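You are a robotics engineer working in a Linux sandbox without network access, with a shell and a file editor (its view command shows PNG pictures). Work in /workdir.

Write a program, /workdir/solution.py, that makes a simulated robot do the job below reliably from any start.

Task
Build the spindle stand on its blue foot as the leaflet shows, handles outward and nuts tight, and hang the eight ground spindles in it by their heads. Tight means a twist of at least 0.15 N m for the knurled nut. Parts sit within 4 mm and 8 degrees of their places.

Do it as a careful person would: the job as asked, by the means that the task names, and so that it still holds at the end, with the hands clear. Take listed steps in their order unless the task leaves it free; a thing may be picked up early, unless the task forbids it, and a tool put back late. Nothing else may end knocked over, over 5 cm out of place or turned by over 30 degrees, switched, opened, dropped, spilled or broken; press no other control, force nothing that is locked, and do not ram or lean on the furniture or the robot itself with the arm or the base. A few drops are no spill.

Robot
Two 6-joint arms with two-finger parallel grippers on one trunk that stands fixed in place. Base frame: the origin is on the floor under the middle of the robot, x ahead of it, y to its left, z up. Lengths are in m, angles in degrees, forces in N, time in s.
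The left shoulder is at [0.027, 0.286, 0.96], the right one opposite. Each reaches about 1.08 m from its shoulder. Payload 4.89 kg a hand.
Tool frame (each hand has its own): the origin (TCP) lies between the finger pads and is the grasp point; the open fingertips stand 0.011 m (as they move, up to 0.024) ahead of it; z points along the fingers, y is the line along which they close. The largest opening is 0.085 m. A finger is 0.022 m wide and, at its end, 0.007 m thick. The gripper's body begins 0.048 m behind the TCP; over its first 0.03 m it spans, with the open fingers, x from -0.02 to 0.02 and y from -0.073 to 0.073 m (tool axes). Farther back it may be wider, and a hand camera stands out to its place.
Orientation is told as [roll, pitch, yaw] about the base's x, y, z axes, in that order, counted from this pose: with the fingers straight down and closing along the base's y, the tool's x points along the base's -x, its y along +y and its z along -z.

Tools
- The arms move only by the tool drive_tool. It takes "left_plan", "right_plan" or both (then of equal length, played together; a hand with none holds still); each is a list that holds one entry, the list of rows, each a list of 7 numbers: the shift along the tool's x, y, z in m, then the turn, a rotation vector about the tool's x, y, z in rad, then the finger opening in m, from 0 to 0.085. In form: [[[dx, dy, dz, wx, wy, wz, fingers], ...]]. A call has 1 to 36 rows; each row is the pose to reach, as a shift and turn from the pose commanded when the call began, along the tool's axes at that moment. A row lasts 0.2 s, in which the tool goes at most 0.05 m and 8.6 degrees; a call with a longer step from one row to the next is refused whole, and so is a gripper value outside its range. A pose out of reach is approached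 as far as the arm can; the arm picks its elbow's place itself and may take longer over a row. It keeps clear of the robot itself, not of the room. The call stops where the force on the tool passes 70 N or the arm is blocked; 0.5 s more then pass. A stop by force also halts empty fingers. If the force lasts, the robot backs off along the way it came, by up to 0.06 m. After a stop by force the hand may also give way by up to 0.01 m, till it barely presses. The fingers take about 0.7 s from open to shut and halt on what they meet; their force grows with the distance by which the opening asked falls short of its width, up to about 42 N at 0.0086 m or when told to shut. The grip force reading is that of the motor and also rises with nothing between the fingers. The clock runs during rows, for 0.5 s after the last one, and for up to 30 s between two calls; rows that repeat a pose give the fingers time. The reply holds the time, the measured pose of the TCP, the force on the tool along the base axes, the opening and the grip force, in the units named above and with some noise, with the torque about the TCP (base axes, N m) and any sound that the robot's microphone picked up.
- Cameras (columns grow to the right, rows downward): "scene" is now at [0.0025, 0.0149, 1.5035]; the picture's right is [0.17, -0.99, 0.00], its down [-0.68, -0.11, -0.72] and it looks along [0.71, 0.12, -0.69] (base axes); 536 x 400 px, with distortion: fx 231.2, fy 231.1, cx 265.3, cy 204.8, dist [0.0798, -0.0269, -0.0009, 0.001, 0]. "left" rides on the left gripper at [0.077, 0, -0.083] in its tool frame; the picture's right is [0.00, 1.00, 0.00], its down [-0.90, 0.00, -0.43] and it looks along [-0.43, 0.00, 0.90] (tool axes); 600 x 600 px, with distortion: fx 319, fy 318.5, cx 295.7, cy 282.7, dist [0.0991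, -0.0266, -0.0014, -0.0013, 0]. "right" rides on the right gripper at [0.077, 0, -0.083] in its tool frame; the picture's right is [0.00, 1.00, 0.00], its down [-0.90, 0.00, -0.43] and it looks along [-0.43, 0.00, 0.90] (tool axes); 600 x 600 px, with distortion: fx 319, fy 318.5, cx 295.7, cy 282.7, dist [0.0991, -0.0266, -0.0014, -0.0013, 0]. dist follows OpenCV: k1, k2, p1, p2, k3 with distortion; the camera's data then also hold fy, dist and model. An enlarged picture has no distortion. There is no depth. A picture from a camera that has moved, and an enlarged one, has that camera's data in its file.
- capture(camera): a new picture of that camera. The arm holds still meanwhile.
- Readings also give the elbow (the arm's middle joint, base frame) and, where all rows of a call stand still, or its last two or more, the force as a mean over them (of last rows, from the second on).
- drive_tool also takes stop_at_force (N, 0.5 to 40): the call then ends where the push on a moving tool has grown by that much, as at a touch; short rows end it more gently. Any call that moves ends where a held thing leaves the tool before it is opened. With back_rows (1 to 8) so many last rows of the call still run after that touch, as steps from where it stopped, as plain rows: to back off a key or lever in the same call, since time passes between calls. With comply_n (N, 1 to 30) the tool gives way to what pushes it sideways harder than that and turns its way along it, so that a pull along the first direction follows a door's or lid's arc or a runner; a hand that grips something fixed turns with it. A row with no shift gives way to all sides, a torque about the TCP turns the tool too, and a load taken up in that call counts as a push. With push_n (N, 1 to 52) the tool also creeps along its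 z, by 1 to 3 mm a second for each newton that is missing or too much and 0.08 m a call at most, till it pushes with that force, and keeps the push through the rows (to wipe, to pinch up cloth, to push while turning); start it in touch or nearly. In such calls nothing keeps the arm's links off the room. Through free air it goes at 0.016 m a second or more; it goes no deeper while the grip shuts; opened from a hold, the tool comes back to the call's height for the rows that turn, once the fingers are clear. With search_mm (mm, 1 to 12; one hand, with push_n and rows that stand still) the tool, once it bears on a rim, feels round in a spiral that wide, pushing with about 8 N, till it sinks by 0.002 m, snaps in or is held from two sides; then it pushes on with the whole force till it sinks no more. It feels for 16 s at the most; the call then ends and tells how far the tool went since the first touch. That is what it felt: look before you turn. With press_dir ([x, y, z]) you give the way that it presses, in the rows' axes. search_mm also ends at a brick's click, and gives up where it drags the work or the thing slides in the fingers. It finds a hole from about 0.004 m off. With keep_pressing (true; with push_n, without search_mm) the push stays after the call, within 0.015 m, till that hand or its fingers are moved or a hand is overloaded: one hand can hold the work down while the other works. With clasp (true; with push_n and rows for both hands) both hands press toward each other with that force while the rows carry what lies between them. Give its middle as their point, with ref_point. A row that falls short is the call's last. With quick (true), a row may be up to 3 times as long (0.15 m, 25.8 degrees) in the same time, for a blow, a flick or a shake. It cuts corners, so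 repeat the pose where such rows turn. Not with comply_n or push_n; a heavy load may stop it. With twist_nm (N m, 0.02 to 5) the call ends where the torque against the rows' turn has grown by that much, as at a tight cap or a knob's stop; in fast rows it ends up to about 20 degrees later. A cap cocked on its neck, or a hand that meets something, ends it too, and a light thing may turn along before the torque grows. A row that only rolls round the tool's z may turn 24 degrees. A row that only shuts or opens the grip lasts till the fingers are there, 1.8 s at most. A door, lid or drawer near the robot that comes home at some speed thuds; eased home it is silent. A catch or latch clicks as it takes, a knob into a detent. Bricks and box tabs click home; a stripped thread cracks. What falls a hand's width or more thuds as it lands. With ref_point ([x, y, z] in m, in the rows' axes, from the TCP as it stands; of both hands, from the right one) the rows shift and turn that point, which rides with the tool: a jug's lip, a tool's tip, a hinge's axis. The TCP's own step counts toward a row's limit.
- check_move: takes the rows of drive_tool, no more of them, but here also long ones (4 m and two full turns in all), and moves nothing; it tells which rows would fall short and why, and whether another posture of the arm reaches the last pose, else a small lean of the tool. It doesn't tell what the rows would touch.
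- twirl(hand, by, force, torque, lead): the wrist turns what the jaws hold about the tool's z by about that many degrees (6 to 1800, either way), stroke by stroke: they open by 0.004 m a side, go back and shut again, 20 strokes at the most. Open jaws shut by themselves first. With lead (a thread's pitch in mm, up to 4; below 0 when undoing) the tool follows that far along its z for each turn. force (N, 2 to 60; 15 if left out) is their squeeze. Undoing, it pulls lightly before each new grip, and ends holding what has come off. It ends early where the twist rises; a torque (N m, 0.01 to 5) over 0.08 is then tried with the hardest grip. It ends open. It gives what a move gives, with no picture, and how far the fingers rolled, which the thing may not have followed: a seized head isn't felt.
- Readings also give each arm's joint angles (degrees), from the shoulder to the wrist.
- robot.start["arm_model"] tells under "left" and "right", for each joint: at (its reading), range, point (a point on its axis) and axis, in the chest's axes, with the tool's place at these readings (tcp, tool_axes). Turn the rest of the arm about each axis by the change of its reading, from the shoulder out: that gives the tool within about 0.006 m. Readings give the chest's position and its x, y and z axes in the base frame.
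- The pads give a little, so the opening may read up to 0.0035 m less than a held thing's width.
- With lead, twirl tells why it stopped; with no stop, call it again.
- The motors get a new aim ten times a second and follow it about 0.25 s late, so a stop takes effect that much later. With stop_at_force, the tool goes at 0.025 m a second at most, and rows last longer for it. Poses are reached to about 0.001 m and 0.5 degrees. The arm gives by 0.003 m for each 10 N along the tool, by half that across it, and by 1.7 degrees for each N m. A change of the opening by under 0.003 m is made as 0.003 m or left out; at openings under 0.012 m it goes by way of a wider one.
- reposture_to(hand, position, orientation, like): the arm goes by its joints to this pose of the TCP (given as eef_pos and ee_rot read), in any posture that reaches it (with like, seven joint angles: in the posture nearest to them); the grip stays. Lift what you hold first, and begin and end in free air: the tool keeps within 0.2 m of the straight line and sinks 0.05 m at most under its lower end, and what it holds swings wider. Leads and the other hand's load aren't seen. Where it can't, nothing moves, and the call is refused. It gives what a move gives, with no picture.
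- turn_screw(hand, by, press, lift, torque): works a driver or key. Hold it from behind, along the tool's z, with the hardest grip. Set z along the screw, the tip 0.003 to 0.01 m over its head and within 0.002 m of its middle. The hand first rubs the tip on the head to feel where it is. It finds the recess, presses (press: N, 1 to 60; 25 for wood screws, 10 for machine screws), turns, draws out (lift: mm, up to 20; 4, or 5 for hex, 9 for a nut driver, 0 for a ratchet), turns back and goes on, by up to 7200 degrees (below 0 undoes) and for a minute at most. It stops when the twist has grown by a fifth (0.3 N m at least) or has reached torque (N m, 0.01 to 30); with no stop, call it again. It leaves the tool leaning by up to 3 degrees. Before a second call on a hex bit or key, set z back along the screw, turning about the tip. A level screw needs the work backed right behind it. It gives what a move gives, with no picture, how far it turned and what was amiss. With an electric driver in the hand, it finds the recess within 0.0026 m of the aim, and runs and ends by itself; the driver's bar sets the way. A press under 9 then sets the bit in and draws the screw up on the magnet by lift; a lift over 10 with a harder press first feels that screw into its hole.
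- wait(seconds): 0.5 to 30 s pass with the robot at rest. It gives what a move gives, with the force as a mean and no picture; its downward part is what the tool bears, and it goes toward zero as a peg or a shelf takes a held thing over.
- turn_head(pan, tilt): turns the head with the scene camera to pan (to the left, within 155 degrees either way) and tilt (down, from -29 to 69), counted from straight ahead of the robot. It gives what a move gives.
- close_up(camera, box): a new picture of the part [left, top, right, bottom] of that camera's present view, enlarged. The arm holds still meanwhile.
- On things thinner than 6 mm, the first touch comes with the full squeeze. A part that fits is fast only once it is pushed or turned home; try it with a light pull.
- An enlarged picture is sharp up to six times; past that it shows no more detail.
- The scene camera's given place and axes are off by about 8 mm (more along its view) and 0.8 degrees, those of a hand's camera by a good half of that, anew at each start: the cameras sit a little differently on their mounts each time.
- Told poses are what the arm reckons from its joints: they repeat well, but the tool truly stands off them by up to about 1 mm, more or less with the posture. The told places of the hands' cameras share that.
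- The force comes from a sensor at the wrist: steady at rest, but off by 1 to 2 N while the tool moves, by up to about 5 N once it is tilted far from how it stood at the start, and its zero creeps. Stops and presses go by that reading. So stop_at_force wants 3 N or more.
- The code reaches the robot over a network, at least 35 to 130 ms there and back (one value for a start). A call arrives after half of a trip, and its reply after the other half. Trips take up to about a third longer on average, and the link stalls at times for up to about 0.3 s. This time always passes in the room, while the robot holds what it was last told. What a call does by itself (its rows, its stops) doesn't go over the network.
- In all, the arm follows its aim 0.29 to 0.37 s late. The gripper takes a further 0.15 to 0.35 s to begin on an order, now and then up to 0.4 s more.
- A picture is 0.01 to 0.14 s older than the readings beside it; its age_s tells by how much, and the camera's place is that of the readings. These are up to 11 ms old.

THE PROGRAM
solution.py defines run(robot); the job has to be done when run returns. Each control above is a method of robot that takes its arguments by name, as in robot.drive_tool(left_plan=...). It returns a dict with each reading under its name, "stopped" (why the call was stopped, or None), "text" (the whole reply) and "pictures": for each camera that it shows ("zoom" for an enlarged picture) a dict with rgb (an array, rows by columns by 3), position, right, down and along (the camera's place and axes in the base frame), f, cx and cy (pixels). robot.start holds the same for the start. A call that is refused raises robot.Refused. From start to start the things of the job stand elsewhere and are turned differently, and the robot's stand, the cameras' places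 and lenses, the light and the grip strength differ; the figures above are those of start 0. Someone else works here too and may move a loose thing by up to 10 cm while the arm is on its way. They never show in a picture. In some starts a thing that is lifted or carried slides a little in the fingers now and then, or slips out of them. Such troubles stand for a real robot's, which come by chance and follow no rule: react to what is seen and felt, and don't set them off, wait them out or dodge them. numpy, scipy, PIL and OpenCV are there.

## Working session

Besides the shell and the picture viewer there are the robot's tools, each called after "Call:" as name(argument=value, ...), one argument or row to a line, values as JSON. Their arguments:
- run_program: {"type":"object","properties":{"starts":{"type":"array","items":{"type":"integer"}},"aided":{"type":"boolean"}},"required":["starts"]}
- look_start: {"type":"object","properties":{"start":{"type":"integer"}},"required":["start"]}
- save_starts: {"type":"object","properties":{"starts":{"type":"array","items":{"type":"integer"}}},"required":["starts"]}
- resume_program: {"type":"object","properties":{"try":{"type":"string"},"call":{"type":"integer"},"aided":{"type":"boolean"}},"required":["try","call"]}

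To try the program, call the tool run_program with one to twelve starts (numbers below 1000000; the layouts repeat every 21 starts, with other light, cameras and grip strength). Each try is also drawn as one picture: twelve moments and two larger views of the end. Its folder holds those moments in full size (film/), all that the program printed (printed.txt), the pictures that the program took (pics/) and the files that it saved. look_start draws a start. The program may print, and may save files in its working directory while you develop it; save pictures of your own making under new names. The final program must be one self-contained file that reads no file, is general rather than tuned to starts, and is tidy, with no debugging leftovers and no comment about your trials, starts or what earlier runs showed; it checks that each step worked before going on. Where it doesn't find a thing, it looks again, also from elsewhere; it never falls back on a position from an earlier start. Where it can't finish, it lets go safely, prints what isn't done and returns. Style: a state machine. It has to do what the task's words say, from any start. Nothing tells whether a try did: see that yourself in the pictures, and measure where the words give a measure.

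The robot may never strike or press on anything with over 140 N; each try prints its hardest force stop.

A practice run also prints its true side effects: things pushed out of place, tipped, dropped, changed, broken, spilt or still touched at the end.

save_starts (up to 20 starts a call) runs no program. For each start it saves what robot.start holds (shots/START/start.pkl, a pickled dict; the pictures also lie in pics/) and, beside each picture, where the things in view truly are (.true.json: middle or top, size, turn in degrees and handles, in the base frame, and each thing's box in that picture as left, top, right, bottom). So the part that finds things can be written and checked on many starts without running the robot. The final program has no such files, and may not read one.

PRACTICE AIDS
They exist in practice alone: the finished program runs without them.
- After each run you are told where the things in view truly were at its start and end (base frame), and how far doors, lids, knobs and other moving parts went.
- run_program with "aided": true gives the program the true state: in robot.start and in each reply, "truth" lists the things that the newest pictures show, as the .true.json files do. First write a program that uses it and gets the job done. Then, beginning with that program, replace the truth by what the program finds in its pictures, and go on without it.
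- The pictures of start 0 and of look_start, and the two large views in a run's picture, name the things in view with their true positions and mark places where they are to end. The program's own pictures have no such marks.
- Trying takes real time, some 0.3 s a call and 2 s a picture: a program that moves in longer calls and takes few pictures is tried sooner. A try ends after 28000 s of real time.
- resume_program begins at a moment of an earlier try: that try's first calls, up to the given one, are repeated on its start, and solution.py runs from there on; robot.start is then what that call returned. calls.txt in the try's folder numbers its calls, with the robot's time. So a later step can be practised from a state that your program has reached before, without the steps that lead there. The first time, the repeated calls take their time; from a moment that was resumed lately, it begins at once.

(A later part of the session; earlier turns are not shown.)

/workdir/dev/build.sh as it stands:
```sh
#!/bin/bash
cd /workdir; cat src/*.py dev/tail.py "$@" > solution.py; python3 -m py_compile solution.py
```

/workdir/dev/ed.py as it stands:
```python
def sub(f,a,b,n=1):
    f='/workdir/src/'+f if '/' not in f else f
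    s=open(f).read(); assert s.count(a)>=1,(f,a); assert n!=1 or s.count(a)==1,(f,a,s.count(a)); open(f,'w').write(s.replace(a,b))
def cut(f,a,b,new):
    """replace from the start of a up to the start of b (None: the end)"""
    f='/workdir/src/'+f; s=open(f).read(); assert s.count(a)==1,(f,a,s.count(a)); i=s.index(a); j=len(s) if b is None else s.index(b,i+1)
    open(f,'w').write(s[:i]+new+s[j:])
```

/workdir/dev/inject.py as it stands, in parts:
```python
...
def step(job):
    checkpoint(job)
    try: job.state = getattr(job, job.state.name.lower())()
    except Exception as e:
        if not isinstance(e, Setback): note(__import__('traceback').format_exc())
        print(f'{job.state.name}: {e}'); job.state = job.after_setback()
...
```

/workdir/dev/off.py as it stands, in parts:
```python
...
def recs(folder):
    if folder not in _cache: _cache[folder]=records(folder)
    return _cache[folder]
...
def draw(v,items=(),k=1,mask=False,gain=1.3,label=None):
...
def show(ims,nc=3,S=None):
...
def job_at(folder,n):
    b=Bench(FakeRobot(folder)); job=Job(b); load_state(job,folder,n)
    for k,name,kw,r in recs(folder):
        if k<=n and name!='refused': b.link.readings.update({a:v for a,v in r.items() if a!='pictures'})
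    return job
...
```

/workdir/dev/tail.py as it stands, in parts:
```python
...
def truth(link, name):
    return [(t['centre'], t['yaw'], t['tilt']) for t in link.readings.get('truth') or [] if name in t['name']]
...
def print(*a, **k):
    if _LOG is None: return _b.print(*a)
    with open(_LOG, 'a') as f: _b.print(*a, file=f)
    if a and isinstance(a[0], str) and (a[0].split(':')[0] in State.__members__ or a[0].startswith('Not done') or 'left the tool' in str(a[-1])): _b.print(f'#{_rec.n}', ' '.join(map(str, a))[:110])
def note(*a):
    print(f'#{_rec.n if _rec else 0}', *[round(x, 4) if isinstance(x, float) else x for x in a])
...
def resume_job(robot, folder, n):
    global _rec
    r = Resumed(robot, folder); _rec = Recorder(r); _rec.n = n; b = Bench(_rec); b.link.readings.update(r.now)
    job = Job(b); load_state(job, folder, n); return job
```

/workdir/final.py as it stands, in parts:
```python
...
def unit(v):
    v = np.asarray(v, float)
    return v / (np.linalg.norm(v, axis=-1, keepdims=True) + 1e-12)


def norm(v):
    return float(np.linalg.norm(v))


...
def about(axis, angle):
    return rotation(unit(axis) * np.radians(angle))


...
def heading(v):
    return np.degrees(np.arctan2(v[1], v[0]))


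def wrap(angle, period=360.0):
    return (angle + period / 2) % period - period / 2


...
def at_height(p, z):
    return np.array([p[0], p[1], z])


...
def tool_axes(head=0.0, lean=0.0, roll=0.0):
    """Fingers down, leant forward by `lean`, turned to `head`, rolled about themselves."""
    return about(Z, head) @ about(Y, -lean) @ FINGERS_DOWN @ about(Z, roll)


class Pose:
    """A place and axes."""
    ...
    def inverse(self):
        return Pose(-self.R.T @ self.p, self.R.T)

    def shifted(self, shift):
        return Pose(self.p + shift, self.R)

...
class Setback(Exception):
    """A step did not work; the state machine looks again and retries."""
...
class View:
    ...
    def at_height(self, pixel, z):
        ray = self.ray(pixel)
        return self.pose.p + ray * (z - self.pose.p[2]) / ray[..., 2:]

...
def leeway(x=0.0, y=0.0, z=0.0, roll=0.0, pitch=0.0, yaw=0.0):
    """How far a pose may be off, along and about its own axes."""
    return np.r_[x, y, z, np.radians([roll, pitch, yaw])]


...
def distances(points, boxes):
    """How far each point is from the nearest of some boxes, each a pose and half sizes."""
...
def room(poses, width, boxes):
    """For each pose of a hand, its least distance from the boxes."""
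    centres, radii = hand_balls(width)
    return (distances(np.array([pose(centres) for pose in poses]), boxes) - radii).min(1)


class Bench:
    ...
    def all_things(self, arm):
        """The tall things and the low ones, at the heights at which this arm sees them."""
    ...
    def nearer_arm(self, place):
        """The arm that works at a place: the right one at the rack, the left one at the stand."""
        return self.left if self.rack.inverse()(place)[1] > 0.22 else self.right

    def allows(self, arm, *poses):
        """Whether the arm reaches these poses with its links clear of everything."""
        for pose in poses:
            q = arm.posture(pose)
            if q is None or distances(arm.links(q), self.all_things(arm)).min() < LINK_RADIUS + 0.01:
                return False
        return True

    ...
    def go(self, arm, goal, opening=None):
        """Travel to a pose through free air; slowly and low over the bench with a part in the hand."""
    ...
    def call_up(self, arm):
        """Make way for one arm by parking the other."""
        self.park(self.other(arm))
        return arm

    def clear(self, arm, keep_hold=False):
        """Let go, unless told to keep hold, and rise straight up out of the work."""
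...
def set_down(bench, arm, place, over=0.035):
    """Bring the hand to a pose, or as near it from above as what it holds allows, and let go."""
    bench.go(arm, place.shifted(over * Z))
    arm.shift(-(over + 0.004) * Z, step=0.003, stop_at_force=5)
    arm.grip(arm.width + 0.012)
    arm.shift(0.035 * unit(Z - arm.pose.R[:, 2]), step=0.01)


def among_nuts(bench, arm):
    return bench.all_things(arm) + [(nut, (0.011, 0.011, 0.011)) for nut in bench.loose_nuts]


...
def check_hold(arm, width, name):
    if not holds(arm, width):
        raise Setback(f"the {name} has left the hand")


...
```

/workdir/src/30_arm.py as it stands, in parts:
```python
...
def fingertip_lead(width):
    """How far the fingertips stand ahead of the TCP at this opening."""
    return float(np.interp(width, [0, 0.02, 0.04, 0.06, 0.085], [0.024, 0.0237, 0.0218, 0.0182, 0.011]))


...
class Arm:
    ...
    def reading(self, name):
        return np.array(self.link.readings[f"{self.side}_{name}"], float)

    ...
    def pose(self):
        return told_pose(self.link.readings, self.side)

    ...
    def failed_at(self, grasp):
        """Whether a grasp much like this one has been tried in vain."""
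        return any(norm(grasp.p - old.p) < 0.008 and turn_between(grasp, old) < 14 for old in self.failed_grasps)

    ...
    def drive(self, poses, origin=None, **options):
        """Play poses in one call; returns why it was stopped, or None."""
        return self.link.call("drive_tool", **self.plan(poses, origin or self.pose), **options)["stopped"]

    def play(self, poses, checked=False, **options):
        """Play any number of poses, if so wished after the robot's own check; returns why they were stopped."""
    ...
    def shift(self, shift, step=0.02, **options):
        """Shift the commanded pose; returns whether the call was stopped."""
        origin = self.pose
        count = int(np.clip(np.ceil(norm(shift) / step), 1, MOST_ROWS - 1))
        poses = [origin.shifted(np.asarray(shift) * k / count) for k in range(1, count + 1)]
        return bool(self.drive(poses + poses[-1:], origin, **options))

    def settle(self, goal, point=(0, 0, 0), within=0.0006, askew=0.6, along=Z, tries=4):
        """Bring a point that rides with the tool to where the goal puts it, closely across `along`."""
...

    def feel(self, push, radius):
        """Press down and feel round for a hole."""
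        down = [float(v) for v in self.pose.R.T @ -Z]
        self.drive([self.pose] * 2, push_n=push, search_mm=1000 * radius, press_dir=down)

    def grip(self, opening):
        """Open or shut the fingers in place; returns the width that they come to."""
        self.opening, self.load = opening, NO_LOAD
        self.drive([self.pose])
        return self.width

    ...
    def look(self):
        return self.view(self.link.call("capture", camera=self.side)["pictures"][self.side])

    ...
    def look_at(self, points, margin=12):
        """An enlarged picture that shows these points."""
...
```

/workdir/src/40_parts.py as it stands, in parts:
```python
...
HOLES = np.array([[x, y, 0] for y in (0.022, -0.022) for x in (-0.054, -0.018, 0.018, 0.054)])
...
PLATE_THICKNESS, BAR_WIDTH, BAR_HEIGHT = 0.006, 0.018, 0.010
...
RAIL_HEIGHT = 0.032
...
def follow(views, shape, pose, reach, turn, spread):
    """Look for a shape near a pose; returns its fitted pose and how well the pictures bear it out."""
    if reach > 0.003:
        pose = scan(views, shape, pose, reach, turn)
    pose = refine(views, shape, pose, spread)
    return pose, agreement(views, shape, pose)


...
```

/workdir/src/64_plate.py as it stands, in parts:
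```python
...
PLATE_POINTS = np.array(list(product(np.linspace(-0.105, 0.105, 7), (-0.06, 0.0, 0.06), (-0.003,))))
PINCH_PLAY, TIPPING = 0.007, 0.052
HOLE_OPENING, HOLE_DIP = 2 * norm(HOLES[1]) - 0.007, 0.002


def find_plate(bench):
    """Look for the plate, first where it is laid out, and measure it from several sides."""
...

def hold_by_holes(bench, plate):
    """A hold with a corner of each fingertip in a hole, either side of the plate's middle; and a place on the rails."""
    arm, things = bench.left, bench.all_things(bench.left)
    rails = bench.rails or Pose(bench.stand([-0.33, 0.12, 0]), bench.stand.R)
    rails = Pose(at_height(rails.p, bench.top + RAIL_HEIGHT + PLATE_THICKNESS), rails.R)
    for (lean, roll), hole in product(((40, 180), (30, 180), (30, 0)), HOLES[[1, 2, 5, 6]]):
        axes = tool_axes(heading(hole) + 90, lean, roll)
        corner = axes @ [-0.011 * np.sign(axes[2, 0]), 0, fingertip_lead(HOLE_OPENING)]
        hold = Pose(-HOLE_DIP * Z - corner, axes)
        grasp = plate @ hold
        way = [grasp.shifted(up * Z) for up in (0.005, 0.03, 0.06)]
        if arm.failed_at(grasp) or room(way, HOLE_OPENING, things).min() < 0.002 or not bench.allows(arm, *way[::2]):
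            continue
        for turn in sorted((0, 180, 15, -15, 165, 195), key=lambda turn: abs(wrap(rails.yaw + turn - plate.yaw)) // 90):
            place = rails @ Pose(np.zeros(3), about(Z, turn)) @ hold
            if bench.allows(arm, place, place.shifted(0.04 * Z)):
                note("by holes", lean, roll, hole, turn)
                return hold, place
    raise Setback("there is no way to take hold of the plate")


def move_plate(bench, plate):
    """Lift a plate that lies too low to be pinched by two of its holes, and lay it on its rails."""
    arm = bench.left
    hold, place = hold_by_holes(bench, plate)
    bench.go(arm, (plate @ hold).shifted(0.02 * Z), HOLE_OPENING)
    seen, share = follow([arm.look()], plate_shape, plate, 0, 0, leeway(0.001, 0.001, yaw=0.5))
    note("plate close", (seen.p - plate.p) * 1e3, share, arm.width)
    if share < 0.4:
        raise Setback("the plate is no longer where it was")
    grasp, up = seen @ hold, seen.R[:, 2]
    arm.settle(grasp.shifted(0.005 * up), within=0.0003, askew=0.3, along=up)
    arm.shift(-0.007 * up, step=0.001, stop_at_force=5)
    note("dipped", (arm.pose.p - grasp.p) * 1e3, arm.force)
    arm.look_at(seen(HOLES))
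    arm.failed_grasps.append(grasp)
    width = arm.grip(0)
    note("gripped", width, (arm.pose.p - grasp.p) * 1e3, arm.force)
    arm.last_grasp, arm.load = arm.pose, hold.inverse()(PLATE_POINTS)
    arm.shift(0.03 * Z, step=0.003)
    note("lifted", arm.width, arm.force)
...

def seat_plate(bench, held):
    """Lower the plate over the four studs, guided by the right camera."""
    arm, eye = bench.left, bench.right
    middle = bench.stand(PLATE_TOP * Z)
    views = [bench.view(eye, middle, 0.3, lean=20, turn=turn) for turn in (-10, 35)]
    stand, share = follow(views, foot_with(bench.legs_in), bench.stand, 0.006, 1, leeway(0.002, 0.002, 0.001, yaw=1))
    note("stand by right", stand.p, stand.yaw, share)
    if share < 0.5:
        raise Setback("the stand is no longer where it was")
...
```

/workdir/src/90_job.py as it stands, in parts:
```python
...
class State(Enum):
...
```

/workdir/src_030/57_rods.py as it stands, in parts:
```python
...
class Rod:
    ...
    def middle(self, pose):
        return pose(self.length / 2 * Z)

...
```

View /workdir/pics/m.png

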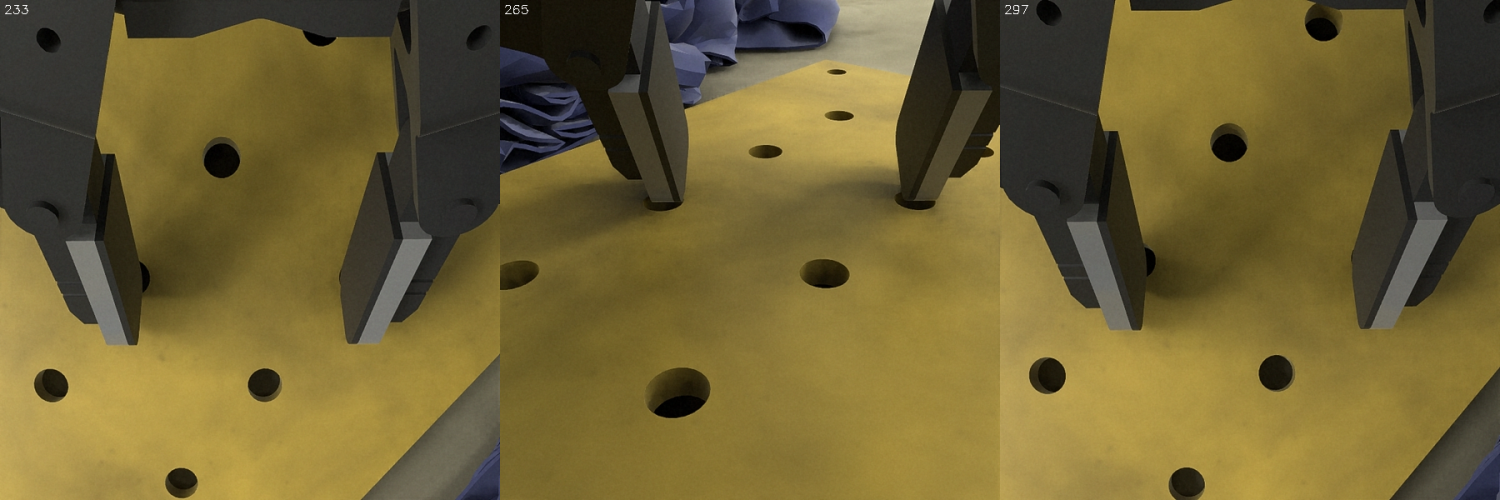

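```bash
cd /workdir; cat > dev/r.py <<'E'
def run(robot):
    job = resume_job(robot, '029_start67', 218); bench = job.bench; arm = bench.left
    plate = find_plate(bench)
    def attempt(a, b, lean, roll, push, short, extra=0.0):
        nonlocal plate
        span = norm(a - b); opening = span - 0.0075 + extra
        for sgn in (1, -1):
            axes = tool_axes(heading(sgn * (a - b)) + 90, lean, roll)
            corner = axes @ [-0.011 * np.sign(axes[2, 0]), 0, fingertip_lead(opening)]
            hold = Pose((a + b) / 2 - HOLE_DIP * Z - corner, axes)
            if bench.allows(arm, plate @ hold, (plate @ hold).shifted(0.05 * Z)) and room([(plate @ hold).shifted(0.005 * Z)], opening, bench.all_things(arm))[0] > 0.002: break
        else: return note('no reach')
        bench.go(arm, (plate @ hold).shifted(0.02 * Z), opening)
        plate, share = follow([arm.look()], plate_shape, plate, 0.012, 5, leeway(0.002, 0.002, 0.001, 1, 1, 1))
        grasp, up = plate @ hold, plate.R[:, 2]
        arm.settle(grasp.shifted(0.004 * up), within=0.0003, askew=0.3, along=up)
        down = [float(v) for v in arm.pose.R.T @ -up]
        arm.drive([arm.pose] * 8, push_n=push, press_dir=down)
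        note('TRY', a[:2], b[:2], lean, roll, push, short, 'share', share, 'dip', (arm.pose.p - grasp.p) * 1e3, arm.force, arm.width)
        arm.opening = opening - short if short else 0
        arm.drive([arm.pose] * 6, push_n=push, press_dir=down)
        note('   shut', arm.width, arm.reading('gripper_force'), (arm.pose.p - grasp.p) * 1e3, arm.force)
        arm.look_at(plate(np.array([a, b])), 40)
        st = arm.shift(0.025 * Z, step=0.003)
        note('   lifted', st, arm.width, arm.reading('gripper_force'), arm.force)
        arm.look(); note('   ', truth(bench.link, 'plate'))
        if not st: arm.shift(-0.02 * Z, step=0.003, stop_at_force=5)
        arm.grip(opening + 0.003); arm.shift(0.02 * Z)
    H = HOLES
    attempt(H[1], H[6], 40, 180, 15, 0.004)
    attempt(H[1], H[6], 45, 180, 25, 0)
    attempt(H[1], H[5], 45, 180, 15, 0.004)
    attempt(H[1], H[2], 45, 180, 15, 0.004)
    attempt(H[1], H[2], 45, 180, 25, 0)
    attempt(H[1], H[6], 25, 0, 15, 0.004)
E
dev/build.sh dev/inject.py dev/r.py
```

```text
(no output)
```

Call:
resume_program(
  try="029_start67",
  call=218,
  aided=true,
)

```text
start 67: the program ran to its end; ended at 435 s after 64 calls; force stops 0; side effects: none; picture: runs/032_start67/film.png
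truly, at the start (base frame, m): stand foot middle [0.828, 0.169, 0.757], turned 28.0 degrees; hole plate middle [0.957, 0.514, 0.775], turned -89.0 degrees; lifting handle middle [0.777, 0.53, 0.754], turned -90.0 degrees; lifting handle middle [0.804, 0.44, 0.754], turned -89.0 degrees; stand leg middle [0.779, -0.046, 0.83], turned -98.0 degrees; stand leg middle [0.77, -0.105, 0.83], turned -98.0 degrees; stand leg middle [0.761, -0.165, 0.83], turned -98.0 degrees; stand leg middle [0.752, -0.224, 0.83], turned -98.0 degrees; ground spindle middle [0.9, -0.042, 0.772], turned -98.0 degrees; ground spindle middle [0.896, -0.073, 0.772], turned -98.0 degrees; ground spindle middle [0.891, -0.105, 0.772], turned -98.0 degrees; ground spindle middle [0.886, -0.137, 0.772], turned -98.0 degrees; ground spindle middle [0.882, -0.168, 0.772], turned -98.0 degrees; ground spindle middle [0.877, -0.2, 0.772], turned -98.0 degrees; ground spindle middle [0.872, -0.232, 0.772], turned -98.0 degrees; ground spindle middle [0.868, -0.263, 0.772], turned -98.0 degrees
truly, at the end (base frame, m): stand foot middle [0.745, 0.185, 0.757], turned 88.0 degrees; hole plate middle [0.921, 0.289, 0.749], turned -93.0 degrees; lifting handle middle [0.765, 0.445, 0.754], turned -89.0 degrees; stand leg middle [0.798, 0.278, 0.824], turned -2.0 degrees; stand leg middle [0.791, 0.088, 0.824], turned -2.0 degrees; stand leg middle [0.699, 0.282, 0.824], turned -2.0 degrees; stand leg middle [0.691, 0.093, 0.824], turned -92.0 degrees; ground spindle middle [0.9, -0.042, 0.772], turned -98.0 degrees; ground spindle middle [0.896, -0.073, 0.772], turned -98.0 degrees; ground spindle middle [0.891, -0.105, 0.772], turned -98.0 degrees; ground spindle middle [0.886, -0.137, 0.772], turned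 -98.0 degrees; ground spindle middle [0.882, -0.168, 0.772], turned -98.0 degrees; ground spindle middle [0.877, -0.2, 0.772], turned -98.0 degrees; ground spindle middle [0.872, -0.232, 0.772], turned -98.0 degrees; ground spindle middle [0.867, -0.263, 0.772], turned -98.0 degrees; knurled nut middle [0.704, 0.01, 0.758], turned -158.0 degrees
```

```bash
cd /workdir; cut -c1-200 runs/032_start67/log.txt
```

```text
#227   fit plate_shape [0.9111 0.2873 0.7509] 86.9709 2.9839 0.8125
#235 TRY [-0.018  0.022] [ 0.018 -0.022] 40 180 15 0.004 share 0.9643 dip [ 0.7507  1.1757 -1.1604] [ 0.1  0.1 14.9] 0.0506
#236    shut 0.0496 18.3 [ 0.9507  1.3757 -0.9604] [ 0.1  0.5 15.4]
#238    lifted True 0.0371 0.1 [-0.5  1.2  0.9]
#239     [([0.913, 0.287, 0.748], -92.0, 177)]
#248 TRY [-0.018  0.022] [ 0.018 -0.022] 45 180 25 0 share 0.9725 dip [ 1.2544  0.6408 -1.6746] [-1.1 -1.8 24.3] 0.0512
#249    shut 0.0499 17.5 [ 1.0544  0.7408 -1.5746] [-2.  -1.4 24.6]
#251    lifted True 0.0 16.2 [-0.4  1.2 -0.2]
#252     [([0.924, 0.291, 0.749], -93.0, 177)]
#262 TRY [-0.018  0.022] [-0.018 -0.022] 45 180 15 0.004 share 0.9767 dip [ 0.178   1.0203 -2.0748] [-1.   0.1 14.1] 0.0371
#263    shut 0.0349 20.2 [ 0.178   1.1203 -1.7748] [-0.4 -0.7 14.4]
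#265    lifted False 0.0349 20.5 [-0.1  0.1 -2.6]
#266     [([0.922, 0.291, 0.766], -93.0, 177)]
#269 no reach
#269 no reach
#276 TRY [-0.018  0.022] [ 0.018 -0.022] 25 0 15 0.004 share 1.0 dip [0.6733 1.0104 1.1093] [-1.1 -0.6 15.4] 0.0509
#277    shut 0.0477 3.3 [0.8733 1.7104 1.6093] [-2.4  2.1 15.5]
#279    lifted True 0.0461 0.0 [-0.4  0.6 -0.2]
#280     [([0.921, 0.289, 0.749], -93.0, 177)]
```

```bash
cd /workdir; cat > /tmp/e.py <<'E'
exec(open('dev/ed.py').read())
sub('src/64_plate.py','''HOLE_OPENING, HOLE_DIP = 2 * norm(HOLES[1]) - 0.007, 0.002
''','')
cut('64_plate.py','def hold_by_holes','def seat_plate','''def hold_by_holes(bench, plate):
    """A hold with a corner of each fingertip over one of two middle holes, its opening, and its place on the rails."""
    arm, things = bench.left, bench.all_things(bench.left)
    rails = bench.rails or Pose(bench.stand([-0.33, 0.12, 0]), bench.stand.R)
    rails = Pose(at_height(rails.p, bench.top + RAIL_HEIGHT + PLATE_THICKNESS), rails.R)
    for lean, pair, head in product((45, 35), ([1, 5], [2, 6], [1, 2], [5, 6]), (90, -90)):
        across = HOLES[pair[0]] - HOLES[pair[1]]
        axes, opening = tool_axes(heading(across) + head, lean, 180), norm(across) - 0.0075
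        hold = Pose(HOLES[pair].mean(0) - axes @ [-0.011, 0, fingertip_lead(opening)], axes)
        way = [(plate @ hold).shifted(up * Z) for up in (0.0, 0.03, 0.06)]
        if arm.failed_at(way[0]) or room(way, opening, things).min() < 0.002 or not bench.allows(arm, *way[::2]):
            continue
        for turn in sorted((0, 180, 15, -15, 165, 195), key=lambda turn: abs(wrap(rails.yaw + turn - plate.yaw)) // 90):
            place = rails @ Pose(np.zeros(3), about(Z, turn)) @ hold
            if bench.allows(arm, place, place.shifted(0.04 * Z)):
                note("by holes", lean, pair, head, turn)
                return hold, opening, place
    raise Setback("there is no way to take hold of the plate")


def move_plate(bench, plate):
    """Lift a plate that lies too low to be pinched by two of its holes, and lay it on its rails."""
    arm = bench.left
    hold, opening, place = hold_by_holes(bench, plate)
    bench.go(arm, (plate @ hold).shifted(0.02 * Z), opening)
    seen, share = follow([arm.look()], plate_shape, plate, 0, 0, leeway(0.001, 0.001, yaw=0.5))
    note("plate close", (seen.p - plate.p) * 1e3, share, arm.width)
    if share < 0.4:
        raise Setback("the plate is no longer where it was")
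    arm.failed_grasps.append(seen @ hold)
    arm.settle(seen @ hold.shifted(0.002 * Z), within=0.0003, askew=0.3, along=seen.R[:, 2])
    for arm.opening in (opening, 0):
        arm.press(-seen.R[:, 2], 15, rows=8)
        note("pressed", arm.width, (arm.pose.p - (seen @ hold).p) * 1e3, arm.force)
    arm.last_grasp, arm.load = arm.pose, hold.inverse()(PLATE_POINTS)
    arm.shift(0.03 * Z, step=0.003)
    note("lifted", arm.width, arm.force)
    check_hold(arm, opening - 0.0015, "plate")
    arm.failed_grasps.pop()
    set_down(bench, arm, place.shifted(-0.004 * Z))


''')
sub('src/30_arm.py','''    def feel(self, push, radius):
        """Press down and feel round for a hole."""
        down = [float(v) for v in self.pose.R.T @ -Z]
        self.drive([self.pose] * 2, push_n=push, search_mm=1000 * radius, press_dir=down)
''','''    def press(self, direction, push, rows=2, **options):
        """Press in place, in a direction of the base frame."""
        self.drive([self.pose] * rows, push_n=push, press_dir=[float(v) for v in self.pose.R.T @ direction], **options)

    def feel(self, push, radius):
        """Press down and feel round for a hole."""
        self.press(-Z, push, search_mm=1000 * radius)
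''')
sub('src/64_plate.py','''    for arm.opening in (opening, 0):
        arm.press(-seen.R[:, 2], 15, rows=8)
        note("pressed", arm.width, (arm.pose.p - (seen @ hold).p) * 1e3, arm.force)
''','''    arm.press(-seen.R[:, 2], 15, rows=8)
    note("pressed", arm.width, (arm.pose.p - (seen @ hold).p) * 1e3, arm.force)
    arm.opening = 0
    arm.press(-seen.R[:, 2], 15, rows=8)
    note("pressed", arm.width, (arm.pose.p - (seen @ hold).p) * 1e3, arm.force)
''')
E
python3 /tmp/e.py; cat > dev/r.py <<'E'
def run(robot):
    job = resume_job(robot, '029_start67', 218)
    n = 0
    while job.state not in (State.FETCH_HANDLE, State.END) and n < 7:
        step(job); n += 1
E
dev/build.sh dev/inject.py dev/r.py
```

```text
(no output)
```

Call:
resume_program(
  try="029_start67",
  call=218,
  aided=true,
)

```text
start 67: the program ran to its end; ended at 441 s after 59 calls; force stops 0; side effects: none; picture: runs/033_start67/film.png
truly, at the start (base frame, m): stand foot middle [0.828, 0.169, 0.757], turned 28.0 degrees; hole plate middle [0.957, 0.514, 0.775], turned -89.0 degrees; lifting handle middle [0.777, 0.53, 0.754], turned -90.0 degrees; lifting handle middle [0.804, 0.44, 0.754], turned -89.0 degrees; stand leg middle [0.779, -0.046, 0.83], turned -98.0 degrees; stand leg middle [0.77, -0.105, 0.83], turned -98.0 degrees; stand leg middle [0.761, -0.165, 0.83], turned -98.0 degrees; stand leg middle [0.752, -0.224, 0.83], turned -98.0 degrees; ground spindle middle [0.9, -0.042, 0.772], turned -98.0 degrees; ground spindle middle [0.896, -0.073, 0.772], turned -98.0 degrees; ground spindle middle [0.891, -0.105, 0.772], turned -98.0 degrees; ground spindle middle [0.886, -0.137, 0.772], turned -98.0 degrees; ground spindle middle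 [0.882, -0.168, 0.772], turned -98.0 degrees; ground spindle middle [0.877, -0.2, 0.772], turned -98.0 degrees; ground spindle middle [0.872, -0.232, 0.772], turned -98.0 degrees; ground spindle middle [0.868, -0.263, 0.772], turned -98.0 degrees
truly, at the end (base frame, m): stand foot middle [0.745, 0.185, 0.757], turned 88.0 degrees; hole plate middle [0.744, 0.185, 0.877], turned -92.0 degrees; lifting handle middle [0.777, 0.53, 0.754], turned -90.0 degrees; lifting handle middle [0.764, 0.445, 0.754], turned -89.0 degrees; stand leg middle [0.799, 0.278, 0.824], turned -2.0 degrees; stand leg middle [0.791, 0.088, 0.824], turned -2.0 degrees; stand leg middle [0.698, 0.282, 0.824], turned -2.0 degrees; stand leg middle [0.691, 0.092, 0.824], turned -92.0 degrees; ground spindle middle [0.9, -0.042, 0.772], turned -98.0 degrees; ground spindle middle [0.896, -0.073, 0.772], turned -98.0 degrees; ground spindle middle [0.891, -0.105, 0.772], turned -98.0 degrees; ground spindle middle [0.886, -0.137, 0.772], turned -98.0 degrees; ground spindle middle [0.882, -0.168, 0.772], turned -98.0 degrees; ground spindle middle [0.877, -0.2, 0.772], turned -98.0 degrees; ground spindle middle [0.872, -0.232, 0.772], turned -98.0 degrees; ground spindle middle [0.867, -0.263, 0.772], turned -98.0 degrees
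```

```bash
cd /workdir; cut -c1-200 runs/033_start67/log.txt | grep -v -E "foot|rack|sits|stand by"
```

```text
== #218 FETCH_PLATE t=348 real=0 cpu=0
#227   fit plate_shape [0.9111 0.2873 0.7509] 86.9963 2.9901 0.822
#227 by holes 45 [1, 5] 90 195
#230 plate close [ 0.1566 -0.3856 -0.0205] 1.0 0.0368
#235 pressed 0.0371 [-0.2898  1.5375 -3.4426] [-1.7 -0.2 14.2]
#236 pressed 0.0349 [ 0.0102  1.4375 -3.1426] [-2.  -0.3 17.2]
#237 lifted 0.0349 [-0.2  0.5 -2.1]
#240 set down [-0.0444  0.876   0.7511] [-0.3  0.9  0.8]
== #242 FETCH_PLATE t=388 real=71 cpu=4
#251   fit plate_shape [0.9533 0.5166 0.7777] -74.4327 0.2525 0.7917
#251 pinch [ 0.    -0.064 -0.006] 45 0.018 90 [ 0.6781  0.1902 -0.7099]
#254 plate close [-0.0998 -0.3714 -0.0989] 0.9597
#257 tipped 0.007 [0.3 2.6 0.8] [ 0.05 -0.43 -0.24]
#259 lifted 0.0061 [ 0.2  2.8 -3.2] [-0.14  0.02 -0.22]
== #259 SEAT_PLATE t=415 real=93 cpu=5
#268 plate in hand [-0.4895 -0.4494 -2.1032] -0.1598 0.7711 0.8011 0.001
#273 plate in hand [-0.2685 -0.3071 -0.9347] -0.1458 0.2424 0.8125 0.0007
#274 lowered [ -0.1803  -0.204  106.7502] [-0.5  4.4  1.4] [ 0.03  0.11 -0.46]
#277 plate seated [-0.3478 -0.0526  0.5092] 0.1854 0.7216
```

```bash
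cd /workdir; cat src/57_rods.py; sed -n '/^def fetch_lying_leg/,/^def seat_leg/p' src/62_legs.py
```

```text
# ---------------------------------------------------------------- legs and spindles that lie about


class Rod:
    """A kind of long steel part, made of pieces (length, width); its frame lies at its lower end, z along it."""

    def __init__(self, name, pieces, width, spins):
        self.name, self.width, self.spins = name, width, spins
        self.length = sum(length for length, _ in pieces)
        marks, start = [], 0.0
        for length, breadth in pieces:
            for z, side in product(np.arange(start + 0.003, start + length - 0.002, 0.005), (-1, 1)):
                marks += [(z, side * (breadth / 2 - 0.002), 1), (z, side * (breadth / 2 + 0.002), -1)]
            start += length
        for inside, side in product((0.002, 0.004), (-0.001, 0.001)):
            marks += [(z, side, weight) for z, weight in ((inside, 1), (-inside, -1), (start - inside, 1), (start + inside, -1))]
        self.marks = np.array(marks)

    def middle(self, pose):
        return pose(self.length / 2 * Z)

    def reversed(self, pose):
        return pose @ Pose(self.length * Z, about(X, 180))

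    def outline(self, pose):
        return pose(box_corners(0.008, 0.008, -0.002, self.length + 0.002))


LEG = Rod("leg", [(LEG_BAR, 0.014), (LEG_LENGTH - LEG_BAR, 0.005)], LEG_SIDE, range(0, 360, 90))
SPINDLE = Rod("spindle", [(SHANK, SHANK_WIDTH), (SPINDLE_LENGTH - SHANK, HEAD_WIDTH)], SHANK_WIDTH, range(0, 360, 15))
ROD_CLEARANCE = 0.009


def steel_map(view, known):
    """The picture as a map of how much each point looks like steel, without the known parts."""
    view = copy(view)
    red, blue, _ = tints(view.smooth(0.8))
    steel = np.clip((blue + 0.19) / 0.06, 0, 1) * (blue < 0.25) * (np.abs(red) < 0.17)
    steel = cv2.morphologyEx(steel, cv2.MORPH_OPEN, np.ones((3, 3))) - cv2.morphologyEx(steel, cv2.MORPH_OPEN, np.ones((41, 41)))
    view.image = cv2.GaussianBlur(steel, (0, 0), 0.8)
    for corners in known:
        view.hide(corners)
    return view


def silhouette(maps, marks, starts, ends):
    """How well rods that run from these starts toward these ends fit the steel in the best three maps, up to 1."""
    along, scores = unit(ends - starts)[:, None], []
    for view in maps:
        across = unit(np.cross(along, starts[:, None] - view.pose.p))
        pixels = view.project(starts[:, None] + along * marks[:, :1] + across * marks[:, 1:2])
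        scores.append(np.where(view.shows(pixels), sample(view.image, pixels), 0.3) @ marks[:, 2])
    return 2 * np.sort(scores, axis=0)[-3:].mean(0) / len(marks)


def rod_along(maps, rod, view, streak, top):
    """The two ends of the rod that one map shows as a streak and that fits all maps best; and its score."""
    heights = top + np.arange(0.003, 0.165, 0.004)[:, None]
    rays = streak([[-0.04, 0, 0], [0.04, 0, 0]]) - view.pose.p
    first, second = (view.pose.p + ray * (heights - view.pose.p[2]) / ray[2] for ray in rays)
    a, b = np.repeat(first, len(second), 0), np.tile(second, (len(first), 1))
    middles, along = (a + b) / 2, unit(b - a)
    plain = rod.marks[(rod.marks[:, 0] > 0.01) & (rod.marks[:, 0] < 0.07)]
    line = silhouette(maps, plain, middles - 0.04 * along, middles).argmax()
    middles = middles[line] + np.arange(-0.07, 0.07, 0.003)[:, None] * along[line]
    fits, chance = [], np.random.default_rng(0)
    for way in (along[line], -along[line]):
        trials = middles[:, None] + np.outer([-0.5, 0.5], way) * rod.length
        for spread in (0.004, 0.003, 0.003, 0.002, 0.0015, 0.001, 0.0007, 0.0005):
            scores = silhouette(maps, rod.marks, trials[:, 0], trials[:, 1])
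            ends = trials[np.argsort(-scores)[:6]].mean(0)
            trials = ends + spread * chance.normal(size=(200, 2, 3))
        fits.append((ends, scores.max()))
    return max(fits, key=lambda fit: fit[1])


def rods_in(maps, rod, centre, half, top):
    """The poses of the rods that the maps show round a place, each with its score; the best first."""
    fits, found = [], []
    for view, height in product(maps, (0.018, 0.11)):
        plan = Plan(at_height(centre, top + height), half, 0.002)
        steel, seen = plan.colours(view)
        votes = (2 * steel - 1) * seen
        for _ in range(2):
            streak, score = plan.match(votes, [(0.0, 0.0, 0.04, rod.width / 2)], range(0, 180, 4), 0.006)
            votes[(np.abs(streak.inverse()(plan.points))[..., :2] < [0.1, rod.width]).all(-1)] = 0
            if score > 0.25:
                fits.append(rod_along(maps, rod, view, streak, top))
    for (start, end), score in sorted(fits, key=lambda fit: -fit[1]):
        along, middle = unit(end - start), (start + end) / 2
        aside = unit(np.cross(Z if abs(along[2]) < 0.8 else X, along))
        if norm(level(middle - centre)) < 1.2 * half and all(norm(middle - rod.middle(pose)) > 0.04 for pose, _ in found):
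            found.append((Pose(start, np.column_stack([np.cross(aside, along), aside, along])), score))
    note(rod.name + "s", [(rod.middle(pose), pose.R[:, 2], round(score, 2)) for pose, score in found[:3]])
    return found


def steel_maps(bench, arm, target, distance):
    """Maps of the steel round a place, from all sides, without the parts that are where they belong."""
    legs = bench.standing_legs + [bench.stand @ leg_place(k) for k in bench.legs_in]
    spindles = [bench.rack @ SPINDLE_SLOTS[k] for k in bench.racked_spindles]
    spindles += [bench.stand @ spindle_place(k) for k in bench.spindles_in]
    leaflet = (bench.rack @ Pose([0.34, -0.04, 0]))(box_corners(0.08, 0.26, -0.01, 0.12))
    known = [*map(LEG.outline, legs), *map(SPINDLE.outline, spindles), leaflet]
    return [steel_map(view, known) for view in bench.views(bench.call_up(arm), target, distance, FROM_ALL_ROUND)]


def resting_rods(bench, arm, rod, target, distance, half):
    """The rods that an arm's camera finds round a place, as far as they rest on something; each with its score."""
    found = rods_in(steel_maps(bench, arm, target, distance), rod, target, half, arm.top)
    return [(pose, score) for pose, score in found if pose(rod_points(rod.length))[:, 2].min() > arm.top - 0.012
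            and distances(pose(rod_points(rod.length)), bench.all_things(arm)).min() < 0.025]


def find_rod(bench, rod):
    """Search the bench for a leg or a spindle that lies about, and measure it from near by; or None."""
    places = [(bench.left, bench.stand([0, 0.04, -FOOT_HEIGHT])), (bench.right, bench.rack([0.04, 0.04, 0]))]
    places = places[::1 if rod is LEG else -1]
    places += [(bench.left, bench.stand([-0.26, 0.04, -FOOT_HEIGHT])), (bench.right, bench.rack([0.04, -0.2, 0]))]
    for arm, target in places:
        for rough, score in resting_rods(bench, arm, rod, target, 0.33, 0.24)[:2]:
            if score > 0.3:
                near = rod.middle(rough)
                eye = bench.nearer_arm(near)
                for pose, score in resting_rods(bench, eye, rod, near, 0.22, 0.07)[:1]:
                    if score > 0.42:
                        return pose.shifted((bench.top - eye.top) * Z)
    return None


def rod_hold(station, lean, bite, roll, width):
    """The hand's pose on an upright rod: leaning from straight down, its fingertips `bite` past the axis."""
    axes = tool_axes(0, lean, roll)
    return Pose(station * Z + (bite - fingertip_lead(width)) * axes[:, 2], axes)


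def rod_grasps(bench, arm, rod, pose, ways):
    """The grasps on a loose rod for which there is room, the plainest first, each with its hold and width."""
    grasps, pose = [], pose.shifted((arm.top - bench.top) * Z)
    for (station, lean, bite, roll), spin in product(ways, rod.spins):
        width = HEAD_WIDTH if rod is SPINDLE and station > SHANK else rod.width
        hold = rod_hold(station, lean, bite, roll, width)
        grasp = pose @ Pose(np.zeros(3), about(Z, spin)) @ hold
        if grasp.R[2, 2] < -0.3 and not arm.failed_at(grasp):
            grasps.append((grasp, hold, width, 12 * abs(station - 0.07) - 60 * bite + 2 * grasp.R[2, 2] + abs(grasp.R[2, 1])))
    things, roomy = among_nuts(bench, arm), []
    for grasp, hold, width, cost in grasps:
        gap = room([grasp, grasp.shifted(-0.02 * grasp.R[:, 2])], width + ROD_CLEARANCE, things).min()
        if gap > 0.0003:
            roomy.append((cost + 0.3 * cramp(gap), grasp, hold, width))
    for _, grasp, hold, width in sorted(roomy, key=lambda choice: choice[0]):
        if bench.allows(arm, grasp, grasp.shifted(-0.035 * grasp.R[:, 2]), grasp.shifted(0.07 * Z)):
            yield grasp, hold, width


def resting_pose(bench, arm, rod, held):
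    """The hand's pose for laying a rod down: a leg in the foot's tray, a spindle in a free slot."""
    if rod is LEG:
        middles = [bench.stand @ Pose(-0.024 * Z, about(Z, turn)) for turn in (0, 180)]
        beds = [middle @ Pose(-0.075 * X, about(Y, 90)) for middle in middles]
    else:
        beds = [bench.rack @ slot for k, slot in reversed(list(enumerate(SPINDLE_SLOTS))) if k not in bench.racked_spindles]
        beds += [rod.reversed(bed) for bed in beds]
    hold = held.inverse()
    hold = Pose(np.zeros(3), about(Z, -heading(hold.R[:, 2] - 0.1 * hold.R[:, 0]))) @ hold
    for raised, bed, over in product((0, 15, 30, 45), beds, (0.002, 0.012)):
        place = (bed @ Pose(np.zeros(3), about(Y, -raised)) @ hold).shifted(over * Z)
        if room([place], 0.024, bench.all_things(arm))[0] > 0.0003 and bench.allows(arm, place, place.shifted(0.05 * Z)):
            return place.shifted(-over * Z)
    raise Setback(f"there is no place to lay the {rod.name} down")


def take_rod(bench, arm, rod, grasp, hold, width):
    """Take a loose rod, down to what it lies on; returns its pose in the hand."""
    bench.go(bench.call_up(arm), grasp.shifted(-0.035 * grasp.R[:, 2]), width + ROD_CLEARANCE)
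    take(arm, grasp.shifted(0.002 * grasp.R[:, 2]), 0.035, width, slack=0.005)
    held = Pose((arm.pose.inverse()(grasp.p) @ Z) * Z) @ hold.inverse()
    arm.load = held(rod_points(rod.length))
    lift(arm, 0.05 * Z, rod.name)
    return held


def move_rod(bench, rod, pose):
    """Take a loose rod in any way, and lay it where it can be taken in the right way."""
    stations = (0.07, 0.05, 0.09, 0.03, 0.012, 0.11 if rod is LEG else 0.126)
    ways = list(product(stations, range(60, 121, 10), (0.0, 0.003, 0.008), (0, 180)))
    for arm in sorted((bench.left, bench.right), key=lambda arm: norm(rod.middle(pose) - arm.base)):
        for grasp, hold, width in islice(rod_grasps(bench, arm, rod, pose, ways), 30):
            try:
                place = resting_pose(bench, arm, rod, hold.inverse())
            except Setback:
                continue
            if abs((place @ hold.inverse()).R[2, 2]) < 0.3:
                note("move rod", arm.side, hold.p, grasp.R[:, 2], place.p, place.R[:, 2])
                held = take_rod(bench, arm, rod, grasp, hold, width)
                return set_down(bench, arm, place @ hold.inverse() @ held.inverse())
    raise Setback(f"there is no way to take hold of the {rod.name}")
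def fetch_lying_leg(bench, leg):
    """Take a leg that lies flat as it will be held over its socket; returns its pose in the hand, or None."""
    arm = bench.left
    seat = bench.stand @ leg_place(first_missing(range(len(CORNERS)), bench.legs_in)) @ Pose(np.zeros(3), about(Z, 90))
    ways = list(product((0.095, 0.105), (65, 60), (-0.001, 0.002), [0]))
    for grasp, hold, width in rod_grasps(bench, arm, LEG, leg, ways if abs(leg.tilt - 90) < 3 else []):
        if bench.allows(arm, seat @ hold) and room([seat @ hold], 0.035, bench.all_things(arm))[0] > 0.002:
            note("lying leg", hold.p, grasp.R[:, 2])
            held = take_rod(bench, arm, LEG, grasp, hold, width)
            arm.load = held(rod_points(LEG_LENGTH + LEG_SLIDE) - LEG_SLIDE * Z)
            return held
    return None


def seat_leg(bench, held, corner):
```

```bash
cd /workdir; cat > /tmp/a.py <<'E'
exec(open('dev/off.py').read())
ims=[]
for f,word in (('029_start66','PICK_UP_LEG: there is no way'),('029_start72','PICK_UP_LEG: there is no way'),('029_start65','PICK_UP_SPINDLE: there is no way')):
    L=open(f'runs/{f}/log.txt').read().split('\n'); i=[k for k,l in enumerate(L) if l.startswith(word)][0]
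    print(f); print('\n'.join(l[:150] for l in L[i-4:i+2])); j=max(k for k in range(i) if L[k].startswith('==')); print(L[j])
    n=int(L[i+1].split()[1][1:]); k=max(k for k,name,kw,r in recs(f) if k<=n and name=='capture')
    ims.append(draw(seen(f,k),label=f)); b=job_at(f,k).bench; print(b.stand.p,b.rack.p)
show(ims,3,500)
E
python3 /tmp/a.py
```

```text
029_start66
#305 legs [(array([0.9249, 0.2959, 0.8154]), array([-0.5521, -0.3499,  0.7568]), np.float64(0.28)), (array([0.9864, 0.3223, 0.8361]), array([ 0.1658, 
#319 legs [(array([0.6103, 0.0471, 0.8339]), array([ 0.4126, -0.7627,  0.498 ]), np.float64(0.27)), (array([0.5961, 0.0016, 0.8001]), array([-0.2792, 
#333 legs [(array([0.9991, 0.3288, 0.7973]), array([ 0.5953, -0.2802, -0.7531]), np.float64(0.35)), (array([0.9462, 0.2368, 0.7507]), array([ 0.0509, 
#338 legs [(array([1.0331, 0.3302, 0.7732]), array([-0.8233,  0.0089,  0.5675]), np.float64(0.78)), (array([1.0119, 0.3327, 0.8082]), array([-0.184 , 
PICK_UP_LEG: there is no way to take hold of the leg
== #338 RECOVER t=571 real=707 cpu=68
== #293 PICK_UP_LEG t=487 real=574 cpu=46
[0.7077 0.1722 0.7741] [ 0.7168 -0.129   0.7501]
029_start72
#112 legs [ 0.7409 -0.1681  0.7488] 8.2968 0.5046 [0.4259 0.8148 0.6481 0.6667]
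== #112 PICK_UP_LEG t=185 real=203 cpu=23
#124 legs [(array([ 0.7803, -0.0085,  0.7491]), array([ 0.9929,  0.118 , -0.0125]), np.float64(0.73)), (array([0.9797, 0.2715, 0.8359]), array([-0.934
#138 legs [(array([ 0.7806, -0.0076,  0.7477]), array([ 0.9926,  0.1212, -0.0011]), np.float64(0.88)), (array([ 0.8328, -0.0527,  0.8418]), array([0.9
PICK_UP_LEG: there is no way to take hold of the leg
== #138 RECOVER t=233 real=254 cpu=31
== #112 PICK_UP_LEG t=185 real=203 cpu=23
[0.7318 0.1283 0.7728] [ 0.7409 -0.1681  0.7488]
029_start65
#602 slots [0.6452 0.7048 0.7162 0.     0.     0.     0.     0.    ]
== #602 PICK_UP_SPINDLE t=939 real=1277 cpu=62
#616 spindles [(array([0.9942, 0.0658, 0.8046]), array([ 0.3902,  0.4536, -0.8013]), np.float64(0.33)), (array([ 1.0502, -0.0206,  0.748 ]), array([ 0
#623 spindles [(array([1.047 , 0.1232, 0.7809]), array([-0.143 ,  0.3353,  0.9312]), np.float64(0.5)), (array([1.0223, 0.0425, 0.7739]), array([ 0.635
PICK_UP_SPINDLE: there is no way to take hold of the spindle
== #623 RECOVER t=973 real=1323 cpu=78
== #602 PICK_UP_SPINDLE t=939 real=1277 cpu=62
[0.7395 0.1648 0.7726] [ 0.7891 -0.1481  0.7492]
```

View /workdir/pics/m.png

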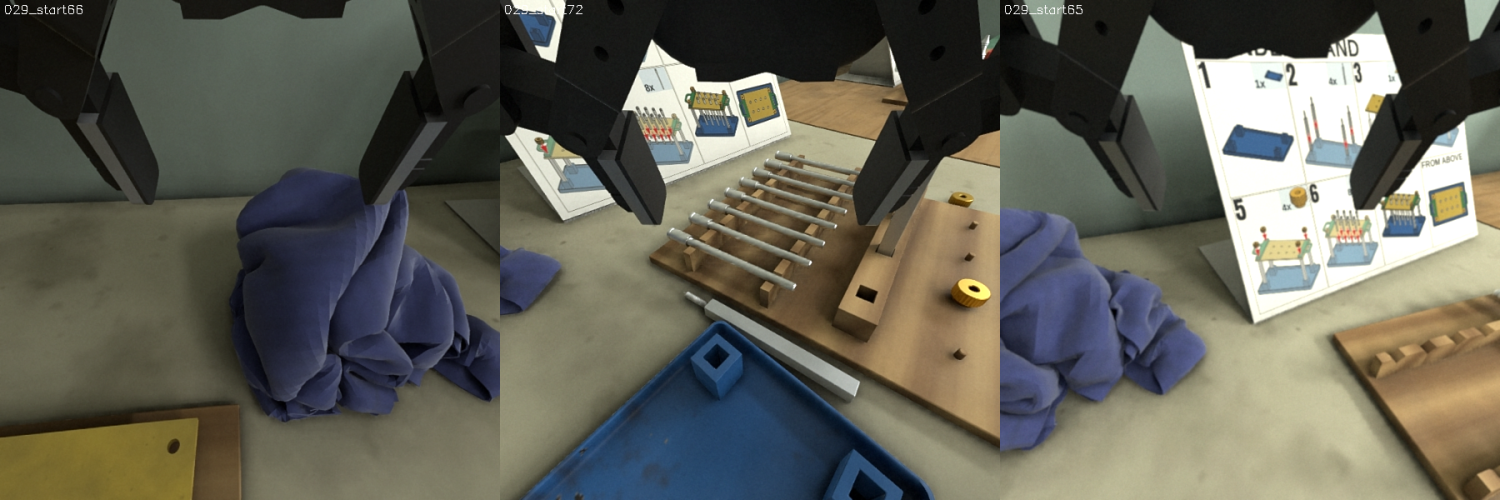

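```bash
cd /workdir; cat > /tmp/e.py <<'E'
exec(open('dev/ed.py').read())
sub('src/57_rods.py','''def move_rod(bench, rod, pose):
''','''def way_into_the_open(bench, arm, pose):
    """The poses in which the shut fingertips draw one end of a lying rod farthest from all things."""
    things, choices = among_nuts(bench, arm), []
    walls = [(box, half) for box, half in things if box.p[2] + half[2] > pose(0.07 * Z)[2]]
    for station, angle, length in product((0.015, 0.118), range(0, 360, 15), (0.02, 0.04, 0.07, 0.11)):
        spots = pose(station * Z) + np.outer(np.arange(0, length, 0.005), about(Z, angle) @ X)
        gaps = distances(spots, walls)
        if gaps.min() > min(gaps[0] - 0.001, 0.008) and spots[-1, 0] > min(spots[0, 0], bench.rack.p[0] - 0.08):
            choices.append((0.05 * length - min(gaps[-1], 0.035), spots))
    for (_, spots), head in product(sorted(choices, key=lambda choice: choice[0]), (0, 180, 90, 270)):
        way = [Pose(spot + (fingertip_lead(0) + 0.009) * Z, tool_axes(heading(pose.R[:, 2]) + head)) for spot in spots]
        if not arm.failed_at(way[0]) and room(way, 0, things).min() > 0.002 and bench.allows(arm, way[0], way[-1]):
            return way
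    raise Setback("there is no way to get at the part")


def drag_rod(bench, rod, pose):
    """Press on a rod that lies too close to something to be gripped, and draw it into the open."""
    arm = bench.call_up(bench.nearer_arm(rod.middle(pose)))
    way = way_into_the_open(bench, arm, pose.shifted((arm.top - bench.top) * Z))
    note("drag", arm.side, way[0].p, way[-1].p)
    arm.failed_grasps.append(way[0])
    bench.go(arm, way[0].shifted(0.03 * Z), 0.015)
    arm.grip(0)
    arm.settle(way[0])
    arm.play(way[:1] * 6 + way, push_n=8)
    note("dragged", (arm.pose.p - way[-1].p) * 1e3, arm.force)
    arm.shift(0.04 * Z, step=0.01)
    arm.grip(0.015)


def move_rod(bench, rod, pose):
''')
sub('src/57_rods.py','''    raise Setback(f"there is no way to take hold of the {rod.name}")
''','''    return drag_rod(bench, rod, pose)
''')
sub('src/57_rods.py','''"""Take a loose rod in any way, and lay it where it can be taken in the right way."""''','''"""Take a loose rod in any way and lay it where it can be taken in the right way; failing that, drag it clear."""''')
E
python3 /tmp/e.py; cat > /tmp/a.py <<'E'
exec(open('dev/off.py').read())
b=job_at('029_start72',138).bench
ax=unit([0.9926,0.1212,0]); mid=np.array([0.7806,-0.0076,0.7477])
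for back in (0,0.04,0.08):
  for s in (1,-1):
    a=s*ax; aside=np.cross(Z,a); p=Pose(mid-back*ax-0.08*a,np.column_stack([np.cross(aside,a),aside,a]))
    arm=b.nearer_arm(mid); t=time.time(); w=way_into_the_open(b,arm,p.shifted((arm.top-b.top)*Z)); print(arm.side,w[0].p,w[-1].p,time.time()-t)
E
python3 /tmp/a.py
cat > dev/r.py <<'E'
def run(robot):
    job = resume_job(robot, '029_start72', 112)
    n = 0
    while len(job.bench.legs_in) < 1 and job.state is not State.END and n < 9:
        step(job); n += 1
E
dev/build.sh dev/inject.py dev/r.py
```

```text
right [ 0.8183 -0.003   0.7809] [0.8431 0.0218 0.7809] 0.2163398265838623
right [0.8451 0.0003 0.7809] [0.8542 0.0341 0.7809] 0.11404919624328613
right [ 0.6764 -0.0203  0.7809] [ 0.6614 -0.0203  0.7809] 0.06189417839050293
right [ 0.7032 -0.0171  0.7809] [ 0.6882 -0.0171  0.7809] 0.06293272972106934
right [ 0.6367 -0.0252  0.7809] [ 0.6512 -0.0213  0.7809] 0.060140371322631836
right [ 0.6635 -0.0219  0.7809] [ 0.678  -0.018   0.7809] 0.06350851058959961
```

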